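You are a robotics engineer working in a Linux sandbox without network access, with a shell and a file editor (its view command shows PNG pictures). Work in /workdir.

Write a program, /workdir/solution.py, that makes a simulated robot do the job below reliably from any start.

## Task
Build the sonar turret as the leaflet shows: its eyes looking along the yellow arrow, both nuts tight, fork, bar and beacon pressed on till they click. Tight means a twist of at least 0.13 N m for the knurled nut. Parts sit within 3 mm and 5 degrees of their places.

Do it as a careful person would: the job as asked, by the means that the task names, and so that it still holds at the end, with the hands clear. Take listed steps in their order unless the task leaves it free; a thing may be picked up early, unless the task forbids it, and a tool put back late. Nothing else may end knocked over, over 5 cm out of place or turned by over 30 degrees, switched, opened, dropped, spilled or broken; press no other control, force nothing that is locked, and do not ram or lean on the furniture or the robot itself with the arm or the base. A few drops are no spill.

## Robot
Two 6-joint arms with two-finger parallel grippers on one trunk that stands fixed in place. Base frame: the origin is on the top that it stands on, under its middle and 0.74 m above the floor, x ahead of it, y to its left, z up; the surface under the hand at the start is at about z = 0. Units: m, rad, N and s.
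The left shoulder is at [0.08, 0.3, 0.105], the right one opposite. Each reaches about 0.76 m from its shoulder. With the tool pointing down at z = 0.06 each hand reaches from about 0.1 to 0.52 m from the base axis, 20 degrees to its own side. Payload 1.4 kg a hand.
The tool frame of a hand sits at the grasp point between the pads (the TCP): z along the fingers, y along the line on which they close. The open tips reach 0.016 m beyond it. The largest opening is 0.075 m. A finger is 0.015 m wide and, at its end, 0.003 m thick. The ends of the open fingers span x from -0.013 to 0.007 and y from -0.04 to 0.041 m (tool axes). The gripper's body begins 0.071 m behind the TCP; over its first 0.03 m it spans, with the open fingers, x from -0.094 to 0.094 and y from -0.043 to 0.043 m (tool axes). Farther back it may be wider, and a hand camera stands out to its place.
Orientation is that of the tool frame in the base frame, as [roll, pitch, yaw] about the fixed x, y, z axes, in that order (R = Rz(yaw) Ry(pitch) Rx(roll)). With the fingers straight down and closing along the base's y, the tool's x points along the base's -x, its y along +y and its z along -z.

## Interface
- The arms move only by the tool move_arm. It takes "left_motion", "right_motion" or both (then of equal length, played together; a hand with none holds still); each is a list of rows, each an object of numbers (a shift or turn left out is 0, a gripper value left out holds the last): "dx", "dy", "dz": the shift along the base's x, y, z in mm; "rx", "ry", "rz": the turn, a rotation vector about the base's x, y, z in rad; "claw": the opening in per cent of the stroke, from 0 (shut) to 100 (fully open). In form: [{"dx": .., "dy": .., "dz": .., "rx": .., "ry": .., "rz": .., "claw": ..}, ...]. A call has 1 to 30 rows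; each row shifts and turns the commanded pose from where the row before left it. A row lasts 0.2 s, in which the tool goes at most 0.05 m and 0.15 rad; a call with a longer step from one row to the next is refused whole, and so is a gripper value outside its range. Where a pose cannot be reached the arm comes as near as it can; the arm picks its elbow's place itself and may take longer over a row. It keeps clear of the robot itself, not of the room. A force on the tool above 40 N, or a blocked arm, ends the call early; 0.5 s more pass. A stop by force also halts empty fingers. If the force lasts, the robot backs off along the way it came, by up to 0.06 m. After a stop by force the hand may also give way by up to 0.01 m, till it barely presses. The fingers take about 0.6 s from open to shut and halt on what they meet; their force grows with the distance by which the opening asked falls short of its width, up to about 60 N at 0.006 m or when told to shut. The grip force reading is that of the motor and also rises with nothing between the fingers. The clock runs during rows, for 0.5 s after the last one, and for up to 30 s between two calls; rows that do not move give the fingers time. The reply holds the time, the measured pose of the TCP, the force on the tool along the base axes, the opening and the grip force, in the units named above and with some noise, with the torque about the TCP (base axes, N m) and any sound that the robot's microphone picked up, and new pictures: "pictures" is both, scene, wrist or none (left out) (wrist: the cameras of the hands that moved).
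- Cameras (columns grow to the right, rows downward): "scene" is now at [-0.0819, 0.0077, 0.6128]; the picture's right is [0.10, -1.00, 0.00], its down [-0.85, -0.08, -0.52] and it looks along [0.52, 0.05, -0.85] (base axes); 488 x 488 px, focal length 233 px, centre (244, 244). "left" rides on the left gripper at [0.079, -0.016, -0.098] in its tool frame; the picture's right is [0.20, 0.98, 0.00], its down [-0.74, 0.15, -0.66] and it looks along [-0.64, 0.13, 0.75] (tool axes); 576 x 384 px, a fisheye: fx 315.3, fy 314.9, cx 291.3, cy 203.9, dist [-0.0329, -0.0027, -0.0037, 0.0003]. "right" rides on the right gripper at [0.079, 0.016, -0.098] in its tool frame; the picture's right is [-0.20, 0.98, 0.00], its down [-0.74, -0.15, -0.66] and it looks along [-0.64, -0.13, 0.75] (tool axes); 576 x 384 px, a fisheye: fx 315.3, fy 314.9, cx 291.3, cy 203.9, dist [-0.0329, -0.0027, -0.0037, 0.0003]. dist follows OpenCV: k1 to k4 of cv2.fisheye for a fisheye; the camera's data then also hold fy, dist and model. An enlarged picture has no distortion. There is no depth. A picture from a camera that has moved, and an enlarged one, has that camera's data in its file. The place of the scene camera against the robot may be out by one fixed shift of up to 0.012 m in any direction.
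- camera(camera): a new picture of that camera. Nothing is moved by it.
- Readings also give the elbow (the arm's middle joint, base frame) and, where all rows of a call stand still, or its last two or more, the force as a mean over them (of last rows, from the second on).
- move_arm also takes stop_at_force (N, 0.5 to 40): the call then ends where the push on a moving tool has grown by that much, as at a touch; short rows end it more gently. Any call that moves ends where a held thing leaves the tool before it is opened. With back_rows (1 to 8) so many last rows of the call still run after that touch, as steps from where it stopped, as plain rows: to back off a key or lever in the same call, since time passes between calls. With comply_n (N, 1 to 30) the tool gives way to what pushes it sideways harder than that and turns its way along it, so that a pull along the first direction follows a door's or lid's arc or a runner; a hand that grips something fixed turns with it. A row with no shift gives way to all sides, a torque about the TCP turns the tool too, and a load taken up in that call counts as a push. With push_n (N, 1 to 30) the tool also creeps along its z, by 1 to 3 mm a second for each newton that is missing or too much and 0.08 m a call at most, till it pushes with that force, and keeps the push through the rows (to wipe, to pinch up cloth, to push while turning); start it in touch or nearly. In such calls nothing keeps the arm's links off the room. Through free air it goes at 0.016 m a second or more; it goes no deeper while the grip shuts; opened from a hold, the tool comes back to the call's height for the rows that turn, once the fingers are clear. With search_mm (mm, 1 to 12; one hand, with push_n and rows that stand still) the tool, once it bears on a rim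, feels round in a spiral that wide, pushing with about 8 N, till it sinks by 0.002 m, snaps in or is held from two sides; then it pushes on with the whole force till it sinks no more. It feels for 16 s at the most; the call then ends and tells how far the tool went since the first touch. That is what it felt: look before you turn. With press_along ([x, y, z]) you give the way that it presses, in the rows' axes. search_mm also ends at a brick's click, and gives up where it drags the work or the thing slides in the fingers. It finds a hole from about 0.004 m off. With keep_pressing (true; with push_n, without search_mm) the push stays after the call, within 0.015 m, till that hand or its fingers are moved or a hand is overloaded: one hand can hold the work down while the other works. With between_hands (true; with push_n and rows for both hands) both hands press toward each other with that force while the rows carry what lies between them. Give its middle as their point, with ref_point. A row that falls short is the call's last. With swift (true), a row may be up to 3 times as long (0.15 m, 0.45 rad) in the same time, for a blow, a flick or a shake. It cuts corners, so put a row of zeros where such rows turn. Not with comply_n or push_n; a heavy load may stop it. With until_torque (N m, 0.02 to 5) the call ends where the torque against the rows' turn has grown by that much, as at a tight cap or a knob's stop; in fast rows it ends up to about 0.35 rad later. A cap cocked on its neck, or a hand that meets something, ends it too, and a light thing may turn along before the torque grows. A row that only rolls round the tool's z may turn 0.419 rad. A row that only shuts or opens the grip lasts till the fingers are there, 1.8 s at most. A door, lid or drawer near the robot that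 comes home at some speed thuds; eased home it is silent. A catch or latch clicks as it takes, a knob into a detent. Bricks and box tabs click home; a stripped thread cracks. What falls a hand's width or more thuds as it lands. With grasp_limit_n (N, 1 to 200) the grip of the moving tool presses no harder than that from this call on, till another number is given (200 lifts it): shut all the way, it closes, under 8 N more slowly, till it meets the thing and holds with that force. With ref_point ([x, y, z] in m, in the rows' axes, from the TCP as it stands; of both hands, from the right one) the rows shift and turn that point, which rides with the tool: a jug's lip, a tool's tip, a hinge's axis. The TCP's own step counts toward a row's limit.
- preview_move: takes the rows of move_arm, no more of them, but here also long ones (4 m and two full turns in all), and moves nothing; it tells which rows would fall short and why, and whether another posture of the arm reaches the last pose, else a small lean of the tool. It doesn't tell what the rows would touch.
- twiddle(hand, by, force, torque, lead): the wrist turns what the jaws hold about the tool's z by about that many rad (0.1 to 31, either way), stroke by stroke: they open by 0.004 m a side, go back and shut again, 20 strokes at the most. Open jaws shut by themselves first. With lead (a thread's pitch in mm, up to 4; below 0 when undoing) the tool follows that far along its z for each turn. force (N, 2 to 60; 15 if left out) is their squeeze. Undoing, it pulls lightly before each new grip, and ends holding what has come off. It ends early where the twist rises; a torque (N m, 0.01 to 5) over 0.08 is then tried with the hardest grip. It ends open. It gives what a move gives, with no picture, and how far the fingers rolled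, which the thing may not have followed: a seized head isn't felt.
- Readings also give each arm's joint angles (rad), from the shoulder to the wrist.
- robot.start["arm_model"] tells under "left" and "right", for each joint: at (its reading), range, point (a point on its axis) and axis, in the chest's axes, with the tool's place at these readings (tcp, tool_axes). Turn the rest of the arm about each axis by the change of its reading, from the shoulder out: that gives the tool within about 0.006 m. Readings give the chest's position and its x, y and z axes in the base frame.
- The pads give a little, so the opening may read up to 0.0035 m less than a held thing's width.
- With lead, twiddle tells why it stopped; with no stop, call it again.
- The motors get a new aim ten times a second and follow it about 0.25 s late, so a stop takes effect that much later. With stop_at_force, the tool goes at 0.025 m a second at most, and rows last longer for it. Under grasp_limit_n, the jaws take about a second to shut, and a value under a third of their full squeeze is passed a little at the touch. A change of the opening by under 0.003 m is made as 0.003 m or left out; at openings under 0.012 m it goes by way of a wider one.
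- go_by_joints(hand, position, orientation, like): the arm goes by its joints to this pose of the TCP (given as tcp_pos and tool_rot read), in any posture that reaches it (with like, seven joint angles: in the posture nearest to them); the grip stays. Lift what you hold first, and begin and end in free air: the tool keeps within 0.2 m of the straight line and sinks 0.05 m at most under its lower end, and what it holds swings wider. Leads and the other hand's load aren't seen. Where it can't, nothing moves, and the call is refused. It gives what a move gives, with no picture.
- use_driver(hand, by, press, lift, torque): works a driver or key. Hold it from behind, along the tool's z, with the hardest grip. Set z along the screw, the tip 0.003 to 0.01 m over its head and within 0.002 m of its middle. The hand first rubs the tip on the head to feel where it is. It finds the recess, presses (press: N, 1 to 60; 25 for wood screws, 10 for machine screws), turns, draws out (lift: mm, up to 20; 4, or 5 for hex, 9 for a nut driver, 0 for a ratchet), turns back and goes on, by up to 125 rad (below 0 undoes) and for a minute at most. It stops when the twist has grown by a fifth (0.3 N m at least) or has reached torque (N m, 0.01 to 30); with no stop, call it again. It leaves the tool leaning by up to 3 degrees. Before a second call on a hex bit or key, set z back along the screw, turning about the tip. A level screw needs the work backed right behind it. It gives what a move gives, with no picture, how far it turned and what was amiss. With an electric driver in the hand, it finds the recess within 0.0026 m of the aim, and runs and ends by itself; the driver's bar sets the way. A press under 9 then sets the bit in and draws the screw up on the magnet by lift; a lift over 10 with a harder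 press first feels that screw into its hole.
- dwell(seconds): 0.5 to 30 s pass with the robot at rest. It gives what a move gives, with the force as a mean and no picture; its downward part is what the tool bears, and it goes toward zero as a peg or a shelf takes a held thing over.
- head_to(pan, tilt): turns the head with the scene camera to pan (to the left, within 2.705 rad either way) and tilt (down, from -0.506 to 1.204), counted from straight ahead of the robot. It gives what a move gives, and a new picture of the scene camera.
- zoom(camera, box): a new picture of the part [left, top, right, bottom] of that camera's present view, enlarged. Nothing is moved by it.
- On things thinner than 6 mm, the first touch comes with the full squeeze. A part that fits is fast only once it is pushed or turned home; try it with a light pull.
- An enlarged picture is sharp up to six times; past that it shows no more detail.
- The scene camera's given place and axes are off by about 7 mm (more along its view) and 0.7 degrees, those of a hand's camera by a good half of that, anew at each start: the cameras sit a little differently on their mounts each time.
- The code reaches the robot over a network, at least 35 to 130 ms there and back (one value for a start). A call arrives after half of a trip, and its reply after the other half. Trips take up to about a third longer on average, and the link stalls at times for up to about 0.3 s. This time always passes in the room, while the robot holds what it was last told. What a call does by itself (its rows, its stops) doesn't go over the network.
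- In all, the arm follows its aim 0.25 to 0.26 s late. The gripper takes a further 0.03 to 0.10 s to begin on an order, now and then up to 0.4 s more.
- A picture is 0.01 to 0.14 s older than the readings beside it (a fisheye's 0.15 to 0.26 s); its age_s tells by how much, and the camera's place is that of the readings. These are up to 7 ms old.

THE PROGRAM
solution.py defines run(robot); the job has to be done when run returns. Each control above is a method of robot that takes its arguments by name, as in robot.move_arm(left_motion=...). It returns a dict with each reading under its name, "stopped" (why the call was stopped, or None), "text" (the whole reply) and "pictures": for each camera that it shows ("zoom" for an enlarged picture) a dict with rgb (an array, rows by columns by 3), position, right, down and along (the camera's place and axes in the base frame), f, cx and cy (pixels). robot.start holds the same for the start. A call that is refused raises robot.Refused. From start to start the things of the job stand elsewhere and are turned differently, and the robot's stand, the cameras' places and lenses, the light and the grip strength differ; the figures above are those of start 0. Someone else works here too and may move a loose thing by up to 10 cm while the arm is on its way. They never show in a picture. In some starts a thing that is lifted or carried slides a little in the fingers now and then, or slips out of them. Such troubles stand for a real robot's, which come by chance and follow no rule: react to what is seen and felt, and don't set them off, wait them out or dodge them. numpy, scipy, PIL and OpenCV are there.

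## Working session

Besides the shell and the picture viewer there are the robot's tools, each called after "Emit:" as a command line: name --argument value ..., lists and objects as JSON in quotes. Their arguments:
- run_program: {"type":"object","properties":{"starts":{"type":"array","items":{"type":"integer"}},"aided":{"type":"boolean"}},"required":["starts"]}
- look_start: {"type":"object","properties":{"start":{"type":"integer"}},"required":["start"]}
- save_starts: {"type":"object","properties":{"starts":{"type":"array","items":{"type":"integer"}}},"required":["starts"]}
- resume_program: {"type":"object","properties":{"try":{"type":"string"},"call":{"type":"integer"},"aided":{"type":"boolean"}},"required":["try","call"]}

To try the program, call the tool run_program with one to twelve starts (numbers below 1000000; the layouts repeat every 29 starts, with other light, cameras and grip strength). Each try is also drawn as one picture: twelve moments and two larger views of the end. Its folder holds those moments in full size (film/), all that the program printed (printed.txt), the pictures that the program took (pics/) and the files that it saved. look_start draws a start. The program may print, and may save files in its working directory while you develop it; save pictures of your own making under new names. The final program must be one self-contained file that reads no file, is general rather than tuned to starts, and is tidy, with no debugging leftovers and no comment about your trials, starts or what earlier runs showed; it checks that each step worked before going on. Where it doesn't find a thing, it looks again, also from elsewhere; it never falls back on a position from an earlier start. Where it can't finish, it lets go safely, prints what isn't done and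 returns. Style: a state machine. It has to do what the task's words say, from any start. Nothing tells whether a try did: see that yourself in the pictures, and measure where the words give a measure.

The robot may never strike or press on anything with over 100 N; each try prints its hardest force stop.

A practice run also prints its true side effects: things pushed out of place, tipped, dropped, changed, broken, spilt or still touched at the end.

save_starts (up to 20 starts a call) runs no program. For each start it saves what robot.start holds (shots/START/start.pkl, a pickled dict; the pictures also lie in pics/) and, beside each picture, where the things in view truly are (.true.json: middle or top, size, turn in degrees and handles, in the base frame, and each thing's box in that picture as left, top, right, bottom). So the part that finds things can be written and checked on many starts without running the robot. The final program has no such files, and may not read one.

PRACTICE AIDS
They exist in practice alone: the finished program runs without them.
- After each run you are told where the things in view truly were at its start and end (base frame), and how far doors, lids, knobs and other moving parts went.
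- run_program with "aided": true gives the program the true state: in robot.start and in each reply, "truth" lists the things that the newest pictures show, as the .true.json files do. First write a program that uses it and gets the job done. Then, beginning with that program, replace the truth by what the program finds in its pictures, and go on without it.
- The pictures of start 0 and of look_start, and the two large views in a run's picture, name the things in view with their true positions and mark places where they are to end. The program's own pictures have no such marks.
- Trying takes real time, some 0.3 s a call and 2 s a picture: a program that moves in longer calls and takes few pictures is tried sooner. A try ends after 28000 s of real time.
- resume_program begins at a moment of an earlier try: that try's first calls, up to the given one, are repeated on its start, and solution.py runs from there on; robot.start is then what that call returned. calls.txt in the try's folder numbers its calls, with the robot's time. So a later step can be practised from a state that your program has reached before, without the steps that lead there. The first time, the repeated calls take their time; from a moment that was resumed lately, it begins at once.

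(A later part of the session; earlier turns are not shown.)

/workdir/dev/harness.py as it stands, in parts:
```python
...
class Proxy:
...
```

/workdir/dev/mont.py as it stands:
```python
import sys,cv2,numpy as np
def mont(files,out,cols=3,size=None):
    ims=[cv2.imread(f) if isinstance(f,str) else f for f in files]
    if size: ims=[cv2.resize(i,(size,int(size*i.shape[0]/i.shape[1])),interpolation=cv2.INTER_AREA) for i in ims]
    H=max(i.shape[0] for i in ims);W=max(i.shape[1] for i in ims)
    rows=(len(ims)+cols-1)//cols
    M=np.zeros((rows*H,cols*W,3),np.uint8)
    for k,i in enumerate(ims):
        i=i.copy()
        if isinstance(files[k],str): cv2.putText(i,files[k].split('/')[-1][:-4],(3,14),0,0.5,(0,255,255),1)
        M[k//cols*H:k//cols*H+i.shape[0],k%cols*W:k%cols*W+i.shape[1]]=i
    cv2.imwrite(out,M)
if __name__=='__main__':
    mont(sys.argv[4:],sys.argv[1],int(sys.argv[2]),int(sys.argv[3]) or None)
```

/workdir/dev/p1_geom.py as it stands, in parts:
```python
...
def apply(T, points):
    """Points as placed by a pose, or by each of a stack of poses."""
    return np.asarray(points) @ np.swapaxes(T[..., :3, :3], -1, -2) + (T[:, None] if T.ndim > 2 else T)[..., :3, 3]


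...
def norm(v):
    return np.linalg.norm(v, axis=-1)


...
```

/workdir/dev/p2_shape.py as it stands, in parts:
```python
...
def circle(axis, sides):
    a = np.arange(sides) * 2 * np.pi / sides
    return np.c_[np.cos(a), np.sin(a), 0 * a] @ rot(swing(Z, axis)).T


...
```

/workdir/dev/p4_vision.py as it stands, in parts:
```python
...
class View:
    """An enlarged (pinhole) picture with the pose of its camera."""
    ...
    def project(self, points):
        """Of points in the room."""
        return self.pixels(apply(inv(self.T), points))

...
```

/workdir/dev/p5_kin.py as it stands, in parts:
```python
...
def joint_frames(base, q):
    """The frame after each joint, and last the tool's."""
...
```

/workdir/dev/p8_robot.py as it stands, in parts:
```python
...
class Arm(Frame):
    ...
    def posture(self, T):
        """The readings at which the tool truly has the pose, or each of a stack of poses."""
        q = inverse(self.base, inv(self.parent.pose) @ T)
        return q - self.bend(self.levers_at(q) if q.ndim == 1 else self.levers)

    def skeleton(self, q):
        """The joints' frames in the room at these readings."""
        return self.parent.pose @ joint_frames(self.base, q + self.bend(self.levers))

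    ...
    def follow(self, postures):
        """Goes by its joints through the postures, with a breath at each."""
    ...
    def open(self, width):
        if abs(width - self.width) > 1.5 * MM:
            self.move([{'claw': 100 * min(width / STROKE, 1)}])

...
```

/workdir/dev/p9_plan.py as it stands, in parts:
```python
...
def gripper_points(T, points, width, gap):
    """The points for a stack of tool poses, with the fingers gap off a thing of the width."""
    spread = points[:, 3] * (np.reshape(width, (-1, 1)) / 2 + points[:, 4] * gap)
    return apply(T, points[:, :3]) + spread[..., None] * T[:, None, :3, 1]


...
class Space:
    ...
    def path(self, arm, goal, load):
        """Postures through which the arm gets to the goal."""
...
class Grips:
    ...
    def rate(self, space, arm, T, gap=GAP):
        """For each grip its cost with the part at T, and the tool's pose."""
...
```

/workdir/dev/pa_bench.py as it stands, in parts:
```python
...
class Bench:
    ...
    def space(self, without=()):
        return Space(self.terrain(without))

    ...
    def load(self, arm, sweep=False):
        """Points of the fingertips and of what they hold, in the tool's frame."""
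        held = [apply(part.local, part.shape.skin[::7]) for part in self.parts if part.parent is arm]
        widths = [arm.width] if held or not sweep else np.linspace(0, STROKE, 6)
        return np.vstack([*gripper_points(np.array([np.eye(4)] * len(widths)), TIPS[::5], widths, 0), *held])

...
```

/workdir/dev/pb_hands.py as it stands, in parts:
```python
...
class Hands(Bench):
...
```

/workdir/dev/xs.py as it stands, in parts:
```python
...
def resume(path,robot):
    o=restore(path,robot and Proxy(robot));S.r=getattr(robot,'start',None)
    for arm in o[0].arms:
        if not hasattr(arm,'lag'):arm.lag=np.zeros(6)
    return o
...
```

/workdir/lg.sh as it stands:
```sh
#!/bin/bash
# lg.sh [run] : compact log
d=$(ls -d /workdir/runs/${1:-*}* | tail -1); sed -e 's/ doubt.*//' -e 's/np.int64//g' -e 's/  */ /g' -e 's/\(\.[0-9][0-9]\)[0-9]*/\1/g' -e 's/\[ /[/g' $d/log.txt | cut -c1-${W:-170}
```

```bash
cd /workdir; W=200 ./lg.sh | grep -v 'see foot\|see servo\|see fork'
```

```text
[490] see sensor 0.83 e [0.85 -1.01 -2.23 -1.01 -0.85 0.55]
[493] see sensor 0.81 e [0.14 -0.1 -0.14 -0.01 -0.05 0.04]
[497] see sensor 0.79 e [0.13 -0.06 -0.09 0.1 -0.11 0.2 ]
[497] seen [-0.29 -0.21 23.39 0.01 -0.43 0.11] [-2.5 0.4 -1.5] [0.04 -0.02 0.03] w 45.19
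[498] sink 17.0 1 [-0.36 0.2 16.85 0.1 -0.33 0.14]
[499] see sensor 0.80 e [0.06 -0.08 -0.11 -0. -0.02 0.03]
[499] in [-0.23 0.19 17.15 0.11 -0.28 0.16] [1.61 -1.53 1.29] [0.08 0. 0.01] w 45.19
[503] see sensor 0.90 e [-0.06 0.04 0.08 -0.32 -0.3 -0.93]
[503] dropped [-0.07 -0.07 0.03 -0.37 -0.04 -0.8 ] [1.4 -0.6 -0.3] [-0.01 -0.05 -0.05] w 53.5
[503] checkpoint sensor
[503] plan bar 2.2 left ((0), (0)) direct 1.12 t 0.2 tool z [0.02 -0.01 -1. ]
[506] see bar 0.93 e [-3.96 -1.57 4.72 -0.49 1.46 -0.7 ]
[508] see bar 0.91 e [-0.43 -0.07 0.64 0.04 0.16 0.02]
[510] width 15.2 16.0 [-0.72 -0.22 -0.15 -0.05 0.26 -0.2 ]
[512] see bar 0.88 e [0.38 0.21 0.82 -0.37 0.31 -0.3 ]
[512] goal cost 1.09
[514] see sensor 0.86 e [1.2 0.26 0.09 -0.4 0.41 -0.09]
[514] checkpoint barover
[516] see sensor 0.92 e [0.88 0.57 0.18 -0.3 0.38 0.14]
[516] see bar 0.81 e [0.04 0.07 -1.19 -0.45 0.42 0.11]
[520] see sensor 0.91 e [-0.26 -0.19 -0.22 -0.2 0.18 0.57]
[520] see bar 0.79 e [-0.09 -0.12 -0.23 -0.05 -0.04 0.05]
[520] seen [0.29 0.4 1.51 -0.26 -0.28 -0.32] [-1.1 1.3 1.7] [0. 0.04 0. ] w 14.9
[521] sink 0.0 3 [0.23 0.08 1.22 -0.15 -0.3 -0.21]
[522] see sensor 0.91 e [0.18 -0.09 -0.24 -0.13 0. 0.47]
[522] see bar 0.78 e [-0.05 -0.08 -0.11 -0.05 -0.03 0.03]
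[522] in [0.22 0.31 1.2 -0.15 -0.36 -0.24] [-0.18 0.63 4.26] [0.02 0.11 -0.03] w 14.9
[525] push 7 0.24 0.00 [0.12 -0.14 -0.98]
[528] see sensor 0.88 e [0.19 0.11 0.88 -1.15 -1.51 0.63]
[528] see bar 0.91 e [-0.59 -0.94 -0.35 -0.1 0. 0.35]
[532] F 3 [0.32 0.39 0.09 0.15 -0.06 0.17] [1.71 -1.4 4.38] [0.02 0.06 0. ] 6.15
[533] F 6 [0.32 0.89 -0.41 0.14 -0.14 0.24] [-1.4 1.01 4.67] [0.02 0.09 -0.01] 11.57
[534] F 9 [0.12 0.6 -0.88 0.08 0.02 0.15] [0.31 -0.15 8.25] [0.02 0.05 0.02] 16.98
[535] F 12 [-0.28 0.1 -1.18 0.08 0.02 0.15] [-0.51 0.59 10.05] [-0.01 0.11 0.02] 22.54
[536] F 16 [-0.07 0.39 -1.56 0.23 0.21 0.26] [0.38 -0.21 15.12] [0.04 0.11 0.01] 29.99
[537] move_arm {} None ['heard: snap']
[537] F 20 [-0.17 0. -3.02 0.13 0.42 0.21] [-0.32 0.23 17.44] [-0.01 0.14 0. ] 36.40
[537] {'left_mean force': [-0.32, 0.23, 17.44], 'right_mean force': [-0.01, 0.21, 0.19], "left joints allow a turn about the tool's z of": [1.92, -2.44], 'heard': 'snap'}
[540] see sensor 0.87 e [0.07 -0.11 -0.78 0.07 -0.19 -0.09]
[540] see bar 0.91 e [0.29 -0.55 -1.69 -0.09 0.15 -0.14]
[540] pushed [0.05 0.19 1.03 -0.47 -0.27 0.05] [-1.4 1. -0.8] [0. -0.04 -0.02] w 26.1
[540] plan beacon 1.77 left ((3), (38)) direct 0.59 t 0.3 tool z [-0.12 0.32 -0.94]
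[543] see beacon 0.84 e [0.64 -1.35 -1.38 -1.46 -0.6 -0.82]
[546] see beacon 0.84 e [0.23 -1.34 1.05 0.33 -3.3 -0.63]
[548] move_arm {} None ['the left forearm leant on something, up to 5 N']
[549] move_arm {} None ['the left forearm leant on something, up to 6 N']
[550] move_arm {} None ['the left forearm leant on something, up to 6 N']
[550] width 15.2 17.5 [2.56 -3.41 1.02 -1.1 -0.76 -0.03]
[551] move_arm {} None ['the left forearm leant on something, up to 6 N']
[552] see beacon 0.86 e [-0.03 0.36 0. 0.51 -0.54 -0.25]
[552] goal cost 0.64
[554] see bar 0.97 e [0.82 -0.63 -0.99 -0.05 0.55 -0.29]
[554] checkpoint beaconover
[558] see bar 0.93 e [0.24 -0.25 -0.07 0.39 0.53 -0.04]
[558] see beacon 0.90 e [-0.14 0.15 -0.05 -0.13 -0.08 0.4 ]
[562] see bar 0.82 e [-0.32 0.29 -0.11 -0.17 -0.63 0.1 ]
[562] see beacon 0.97 e [-0.1 0.09 -0.08 -0.05 0.11 0.48]
[562] seen [-0.17 0.18 1.52 -0.23 -0.42 0. ] [0.4 -1.4 0.1] [-0.07 -0.07 0.04] w 15.2
[563] sink 0.0 3 [0.59 0.61 0.87 0.12 0.04 -0. ]
[564] see bar 0.84 e [-0.03 -0.06 -0.23 -0.3 -0.69 0.13]
[564] see beacon 0.97 e [-0.12 0.1 -0.05 -0.02 0.05 0.57]
[564] in [-0.23 0.64 1.46 -0.04 -0.01 0. ] [0.78 -0.65 4.23] [0. 0.06 0.03] w 15.2
[567] push 106 1.17 0.00 [0.16 -0.11 -0.98]
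[570] see bar 0.92 e [-0.24 0.18 0.37 -0.44 -0.35 0.19]
[570] see beacon 0.90 e [-0.17 -0.7 -2.54 0.75 1.79 -1.37]
[573] F 3 [0.59 0.23 0.29 -0.06 -0.04 -0.17] [-0.3 -0.22 3.62] [0. 0.04 0. ] 5.98
[574] F 6 [0.89 -0.16 -0.12 -0.09 -0.08 -0.17] [0.48 -0.72 7.26] [0.02 0.01 -0.01] 11.19
[575] F 9 [0.3 -0.55 -0.71 0.01 0.05 -0.17] [-1.24 1.33 7.89] [-0.01 0.04 -0.01] 16.09
[576] F 12 [0.5 -0.64 -1.1 -0.08 0.12 -0.25] [0.58 -0.3 12.51] [0.01 0.04 -0.01] 21.25
[577] move_arm {} None ['heard: snap']
[577] F 16 [0.63 -0.06 -2.27 0.35 0.58 -0.06] [-1.44 1. 14.03] [-0.03 -0.02 0.04] 27.34
[577] {'left_mean force': [-1.44, 1.0, 14.03], 'right_mean force': [-0.13, 0.32, 0.06], "left joints allow a turn about the tool's z of": [2.09, -2.09], 'heard': 'snap'}
[580] see bar 0.93 e [-0.17 0.09 0.15 -0.25 -0.18 0.08]
[580] see beacon 0.94 e [0.44 -0.29 -2.48 0.06 -0.18 -1.34]
[580] pushed [-0.13 0.38 -0.7 -1.58 -0.52 0. ] [-1.2 1.1 -1.7] [-0.01 0.01 0.01] w 1.7
```

```bash
cd /workdir
python dev/mont.py pics/m.png 3 500 runs/043_start0/fits/{543,546,570,580}*beacon* runs/043_start0/fits/540*bar* runs/043_start0/film/11*; grep -h "leant" runs/043_start0/printed.txt | head -2; ls runs/043_start0/film; cd dev; OMP_NUM_THREADS=1 python - <<'E'
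from xs import *
b,j=resume('/workdir/runs/043_start0/ck_*barover.pkl',None)
beacon=b.parts[-1];arm=b.left;g=GRIPS['beacon'];space=b.space([beacon])
c,t=g.rate(space,arm,beacon.pose);T=t[3,38];print(T);q=arm.posture(T);print(q);print(arm.skeleton(q)[:,:3,3]*1e3)
E
```

```text
00_795s.png
01_795s.png
02_839s.png
03_839s.png
04_839s.png
05_839s.png
06_885s.png
07_885s.png
08_885s.png
09_885s.png
10_923s.png
11_923s.png
[[-0.32  0.94 -0.12  0.2 ]
 [ 0.88  0.35  0.32  0.22]
 [ 0.34  0.   -0.94  0.02]
 [ 0.    0.    0.    1.  ]]
[-0.8   0.13  0.69  1.07  0.15  0.51]
[[ 61.03 305.22 105.68]
 [ 74.97 290.89 105.72]
 [ 98.41 265.37 367.44]
 [246.25 114.17 229.93]
 [229.75 131.52 159.91]
 [229.75 131.52 159.91]
 [195.06 224.67  19.4 ]]
```

View /workdir/pics/m.png

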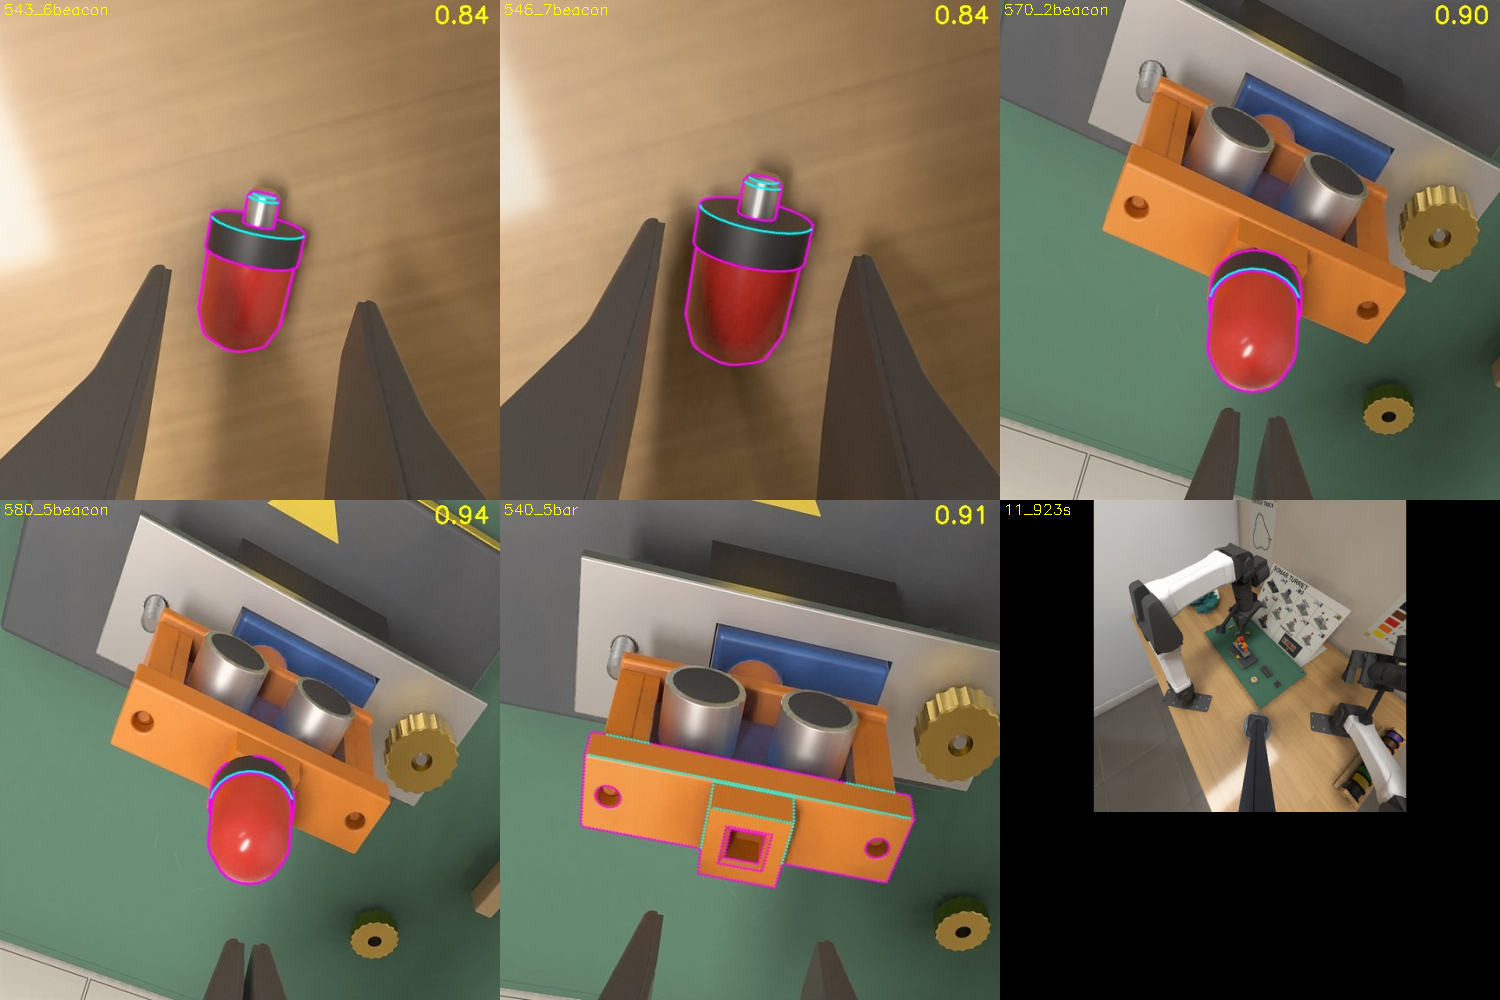

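```bash
cd /workdir; cat > solution.py <<'E'
import os;os.environ['OMP_NUM_THREADS']='1';os.environ['OPENBLAS_NUM_THREADS']='1'
import sys;sys.path.insert(0,'/workdir/dev')
from xs import *
def run(robot):
    b=Hands(Proxy(robot));arm=b.left;out=[]
    for q in [(0.6,-.3,-.75,1.05,0,0),(0.6,-.3,-.75,1.05,0,1.57),(-.1,-0.2,-.6,1.4,0,0)]:
        arm.follow([np.array(q)]);c=arm.frames[4][:3,3];d=c-(-.05,0,.61)
        v=View(b.link('head_to',pan=float(np.arctan2(d[1],d[0])),tilt=float(np.arctan2(-d[2],norm(d[:2]))))['pictures']['scene'])
        p=v.project(c);pic=b.link('zoom',camera='scene',box=[p[0]-120,p[1]-120,p[0]+120,p[1]+120])['pictures']['zoom']
        out.append((pic,arm.q))
    pickle.dump(out,open('arm.pkl','wb'))
E
```

```text
(no output)
```

Emit:
run_program --starts '[0]'

```text
start 0: the program ran to its end; ended at 15 s after 9 calls; force stops 0; side effects: none; picture: runs/044_start0/film.png
truly, at the start (base frame, m): turret foot middle [0.309, 0.108, 0.041], turned -135.0 degrees; blue pan servo middle [0.407, 0.284, 0.034], turned -52.0 degrees; clamp plate middle [0.458, 0.186, 0.025], turned -135.0 degrees; sonar sensor middle [0.219, 0.067, 0.019], turned 166.0 degrees; knurled nut middle [0.53, 0.24, 0.017], turned 31.0 degrees; knurled nut middle [0.447, 0.11, 0.017], turned 5.0 degrees; sensor fork middle [0.277, 0.212, 0.016], turned -152.0 degrees; top bar middle [0.267, -0.132, 0.019], turned -144.0 degrees; red beacon middle [0.198, 0.228, 0.009], turned -177.0 degrees; turret parts board middle [0.341, 0.077, 0.013], turned -135.0 degrees; leaflet middle [0.504, -0.087, 0.133], turned -135.0 degrees; teal club t-shirt middle [0.695, 0.439, 0.043], its own corners (two of the hem, then the upper outer ends) [[0.779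, 0.532, 0.009], [0.692, 0.413, 0.002], [0.69, 0.582, 0.003], [0.797, 0.453, 0.001]], the middle of its top edge [0.583, 0.367, 0.011], 13% lying open
truly, at the end (base frame, m): turret foot middle [0.309, 0.108, 0.041], turned -135.0 degrees; blue pan servo middle [0.407, 0.284, 0.034], turned -52.0 degrees; clamp plate middle [0.458, 0.186, 0.025], turned -135.0 degrees; knurled nut middle [0.53, 0.24, 0.017], turned 31.0 degrees; knurled nut middle [0.447, 0.11, 0.017], turned 5.0 degrees; sensor fork middle [0.277, 0.212, 0.016], turned -152.0 degrees; top bar middle [0.267, -0.132, 0.019], turned -144.0 degrees; leaflet middle [0.504, -0.087, 0.133], turned -135.0 degrees; turret parts board middle [0.341, 0.077, 0.013], turned -135.0 degrees
```

```bash
cd /workdir/dev; cat > t3.py <<'E'
from xs import *
ims=[]
for pic,q in pickle.load(open('../runs/044_start0/arm.pkl','rb')):
    v=View(pic);F=joint_frames(BASES['left'],q);im=cv2.resize(v.rgb[...,::-1],None,fx=1.4,fy=1.4);im=(255*(im/255.)**.6).astype(np.uint8)
    def dots(P,c,r=1):
        for p in v.project(P):cv2.circle(im,tuple((p*1.4).astype(int)),r,c,-1)
    dots(gripper_points(F[-1][None],BODY,.075,0)[0],(0,255,0))
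    for k in(2,3,4):
        for ax,c in((X,(0,0,255)),(Y,(0,255,255)),(Z,(255,0,0))):dots(apply(F[k],np.arange(-.08,.081,.02)[:,None]*ax),c,3)
    ims.append(im)
cv2.imwrite('../pics/m.png',np.hstack(ims))
E
python t3.py
```

```text
(no output)
```

View /workdir/pics/m.png

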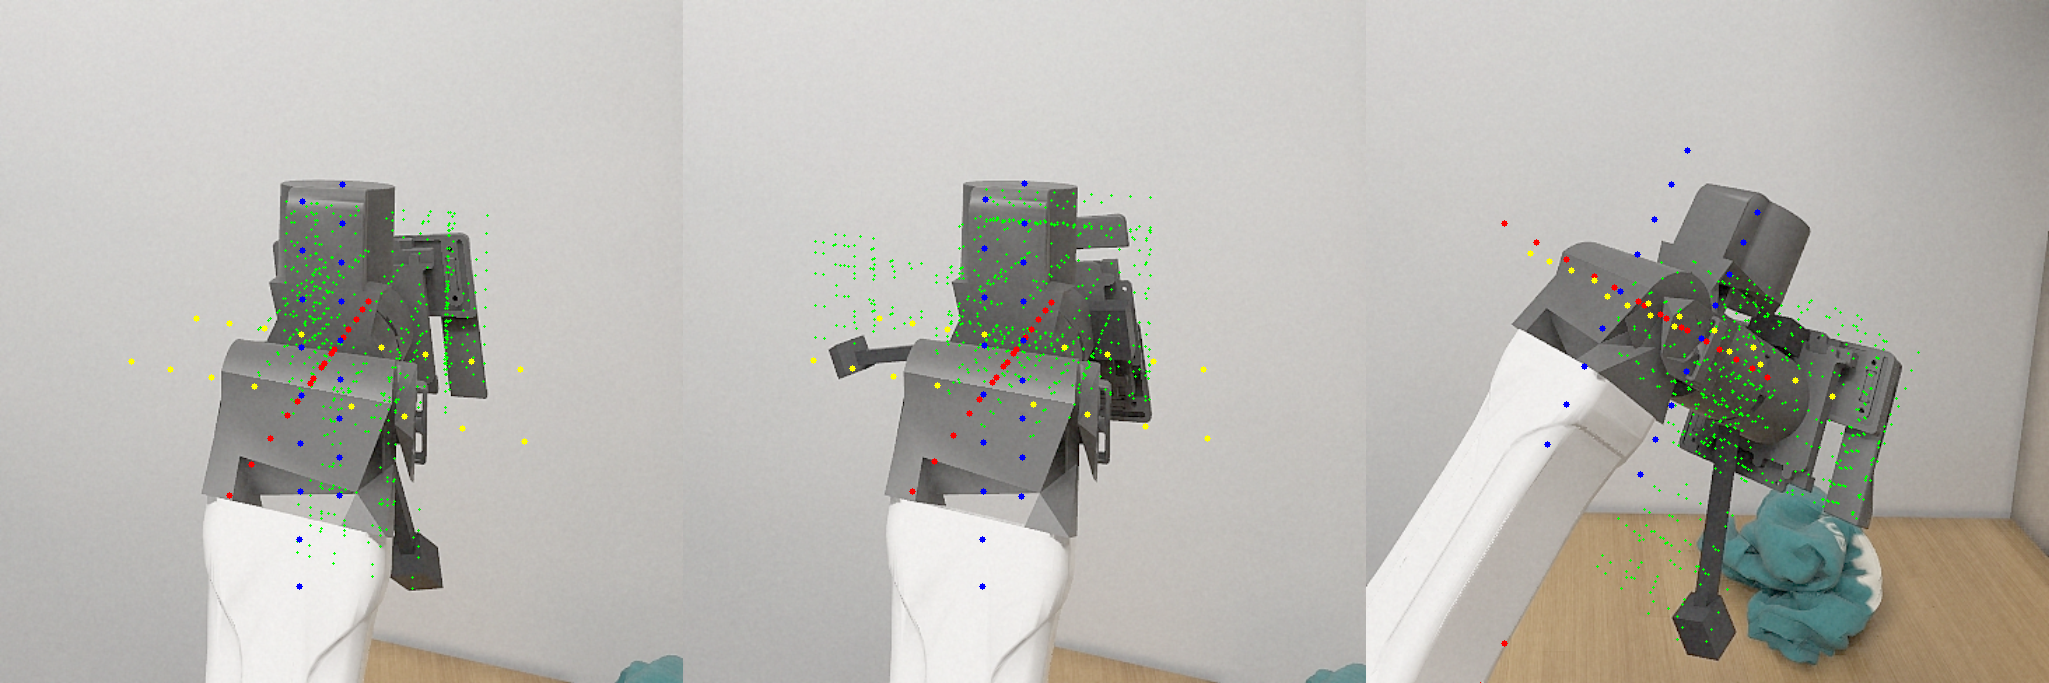

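```bash
cd /workdir; cat runs/034_start0/solution.py | tail -n +4; W=150 ./lg.sh 034 | head -40;  cat runs/033_start0/solution.py | tail -n +4 | head -40
```

```text
def run(robot):
    b,j=resume('/workdir/runs/031_start0/ck_294*.pkl',robot);arm=b.left;nut=j.part
    def tool(h,roll):
        T=j.base.pose@shift(j.seat[:3,3]+Z*(h+.019))@pose(DOWN)
        T=T@turn((roll-arm.posture(T)[5])*Z)
        return T@shift(-1.1*MM*X)
    def sweep(h,a,c,f,step=.13,**o):
        n=int(abs(c-a)/step)+1
        P=[arm.strained(tool(h,r),-f*j.up,j.place()[:3,3]) for r in np.linspace(a,c,n+1)[1:]]
        return arm.play(rows_through([arm.command]+P)+[{}]*3,**o)
    def nutt():
        r=b.link('zoom',camera='left',box=[100,0,484,384]);return [t for t in r['truth'] if 'nut' in t['name'] and t['centre'][2]>.05]
    def show(t):
        c=inverse(arm.base,arm.command);n=nutt();log(t,'q %.3f d %.3f tz %.2f fz %.1f'%(arm.q[5],c[5]-arm.q[5],force(b,arm)[1][2],force(b,arm)[0][2]),S.r['left_grip_force'],S.r['left_grip_width'],n and n[0]['yaw'])
    h=0.0015;a=arm.q[5]
    for k in range(6):
        arm.open(.028);sweep(h+.003,arm.q[5],-.6,0);arm.glide(tool(h,-.6),.001,tries=2);a=-.6;arm.shut(200);L=[];n0=nutt()[0]['yaw']
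        for s in [.15]*8:
            sweep(h,a,a+s,3);a+=s;c=inverse(arm.base,arm.command);L.append((force(b,arm)[1][2],(c[5]-arm.q[5])*10,force(b,arm)[0][2]))
        n=nutt()[0];log(n0,n['yaw'],n['foot_top_z'],'tz',np.array(L)[:,0],'d',np.array(L)[:,1],'fz',np.array(L)[[0,-1],2],'tool z',(arm.pose[2,3]-tool(h,0)[2,3])*1e3)
        arm.press(arm.pose)
    arm.open(.028);arm.glide(shifted(arm.pose,.03*Z),.005);save((b,j),'tight')
[308] 41.0 26.0 [0.05, 0.07] tz [0.15 0.39 0.44 0.37 0.26 0.22 0.41 0.38] d [0.41 0.52 0.64 0.6 0.45 0.39 0.58 0.53] fz [3.27 3.11] tool z -0.65
[323] 26.0 22.0 [0.05, 0.07] tz [0.35 0.23 0.22 0.47 0.34 0.21 0.39 0.49] d [0.56 0.43 0.4 0.6 0.55 0.32 0.47 0.61] fz [1.58 3.5 ] tool z -0.08
[339] 22.0 18.0 [0.05, 0.07] tz [0.41 0.33 0.15 0.35 0.42 0.23 0.21 0.4 ] d [0.61 0.45 0.32 0.51 0.58 0.4 0.35 0.63] fz [1.44 2.91] tool z -0.77
[354] 18.0 15.0 [0.05, 0.07] tz [0.42 0.38 0.22 0.26 0.43 0.33 0.22 0.32] d [0.59 0.57 0.39 0.37 0.57 0.51 0.33 0.51] fz [1.69 3.47] tool z -0.27
[369] 15.0 12.0 [0.05, 0.07] tz [0.3 0.44 0.28 0.18 0.57 0.37 0.22 0.3 ] d [0.47 0.58 0.39 0.33 0.57 0.57 0.38 0.37] fz [2.06 1.81] tool z -0.89
[385] 12.0 10.0 [0.05, 0.07] tz [0.24 0.44 0.35 0.15 0.32 0.42 0.28 0.21] d [0.38 0.61 0.54 0.33 0.48 0.59 0.43 0.36] fz [1.42 3.96] tool z -0.92
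[388] checkpoint tight
def run(robot):
    b,j=resume('/workdir/runs/031_start0/ck_294*.pkl',robot);arm=b.left;nut=j.part
    def tool(h,roll):
        T=j.base.pose@shift(j.seat[:3,3]+Z*(h+.019))@pose(DOWN)
        T=T@turn((roll-arm.posture(T)[5])*Z)
        return T@shift(-1.1*MM*X)
    def sweep(h,a,c,f,step=.13,**o):
        n=int(abs(c-a)/step)+1
        P=[arm.strained(tool(h,r),-f*j.up,j.place()[:3,3]) for r in np.linspace(a,c,n+1)[1:]]
        return arm.play(rows_through([arm.command]+P)+[{}]*3,**o)
    def nutt():
        r=b.link('zoom',camera='left',box=[100,0,484,384]);return [t for t in r['truth'] if 'nut' in t['name'] and t['centre'][2]>.05]
    def show(t):
        c=inverse(arm.base,arm.command);n=nutt();log(t,'q %.3f d %.3f tz %.2f fz %.1f'%(arm.q[5],c[5]-arm.q[5],force(b,arm)[1][2],force(b,arm)[0][2]),S.r['left_grip_force'],S.r['left_grip_width'],n and n[0]['yaw'])
    h=0.0015;a=arm.q[5]
    for k in range(6):
        arm.open(.028);sweep(h+.003,arm.q[5],-.6,0);arm.glide(tool(h,-.6),.001,tries=2);a=arm.q[5];arm.shut(200);L=[];n0=nutt()[0]['yaw']
        for s in [.15]*8:
            sweep(h,a,a+s,3);a+=s;c=inverse(arm.base,arm.command);L.append((force(b,arm)[1][2],(c[5]-arm.q[5])*10,force(b,arm)[0][2]))
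        n=nutt()[0];log(n0,n['yaw'],n['foot_top_z'],'tz',np.array(L)[:,0],'d',np.array(L)[:,1],'fz',np.array(L)[[0,-1],2],'tool z',(arm.pose[2,3]-tool(h,0)[2,3])*1e3)
        sweep(h,a,arm.q[5],0)
    arm.open(.028);arm.glide(shifted(arm.pose,.03*Z),.005);save((b,j),'tight')
```

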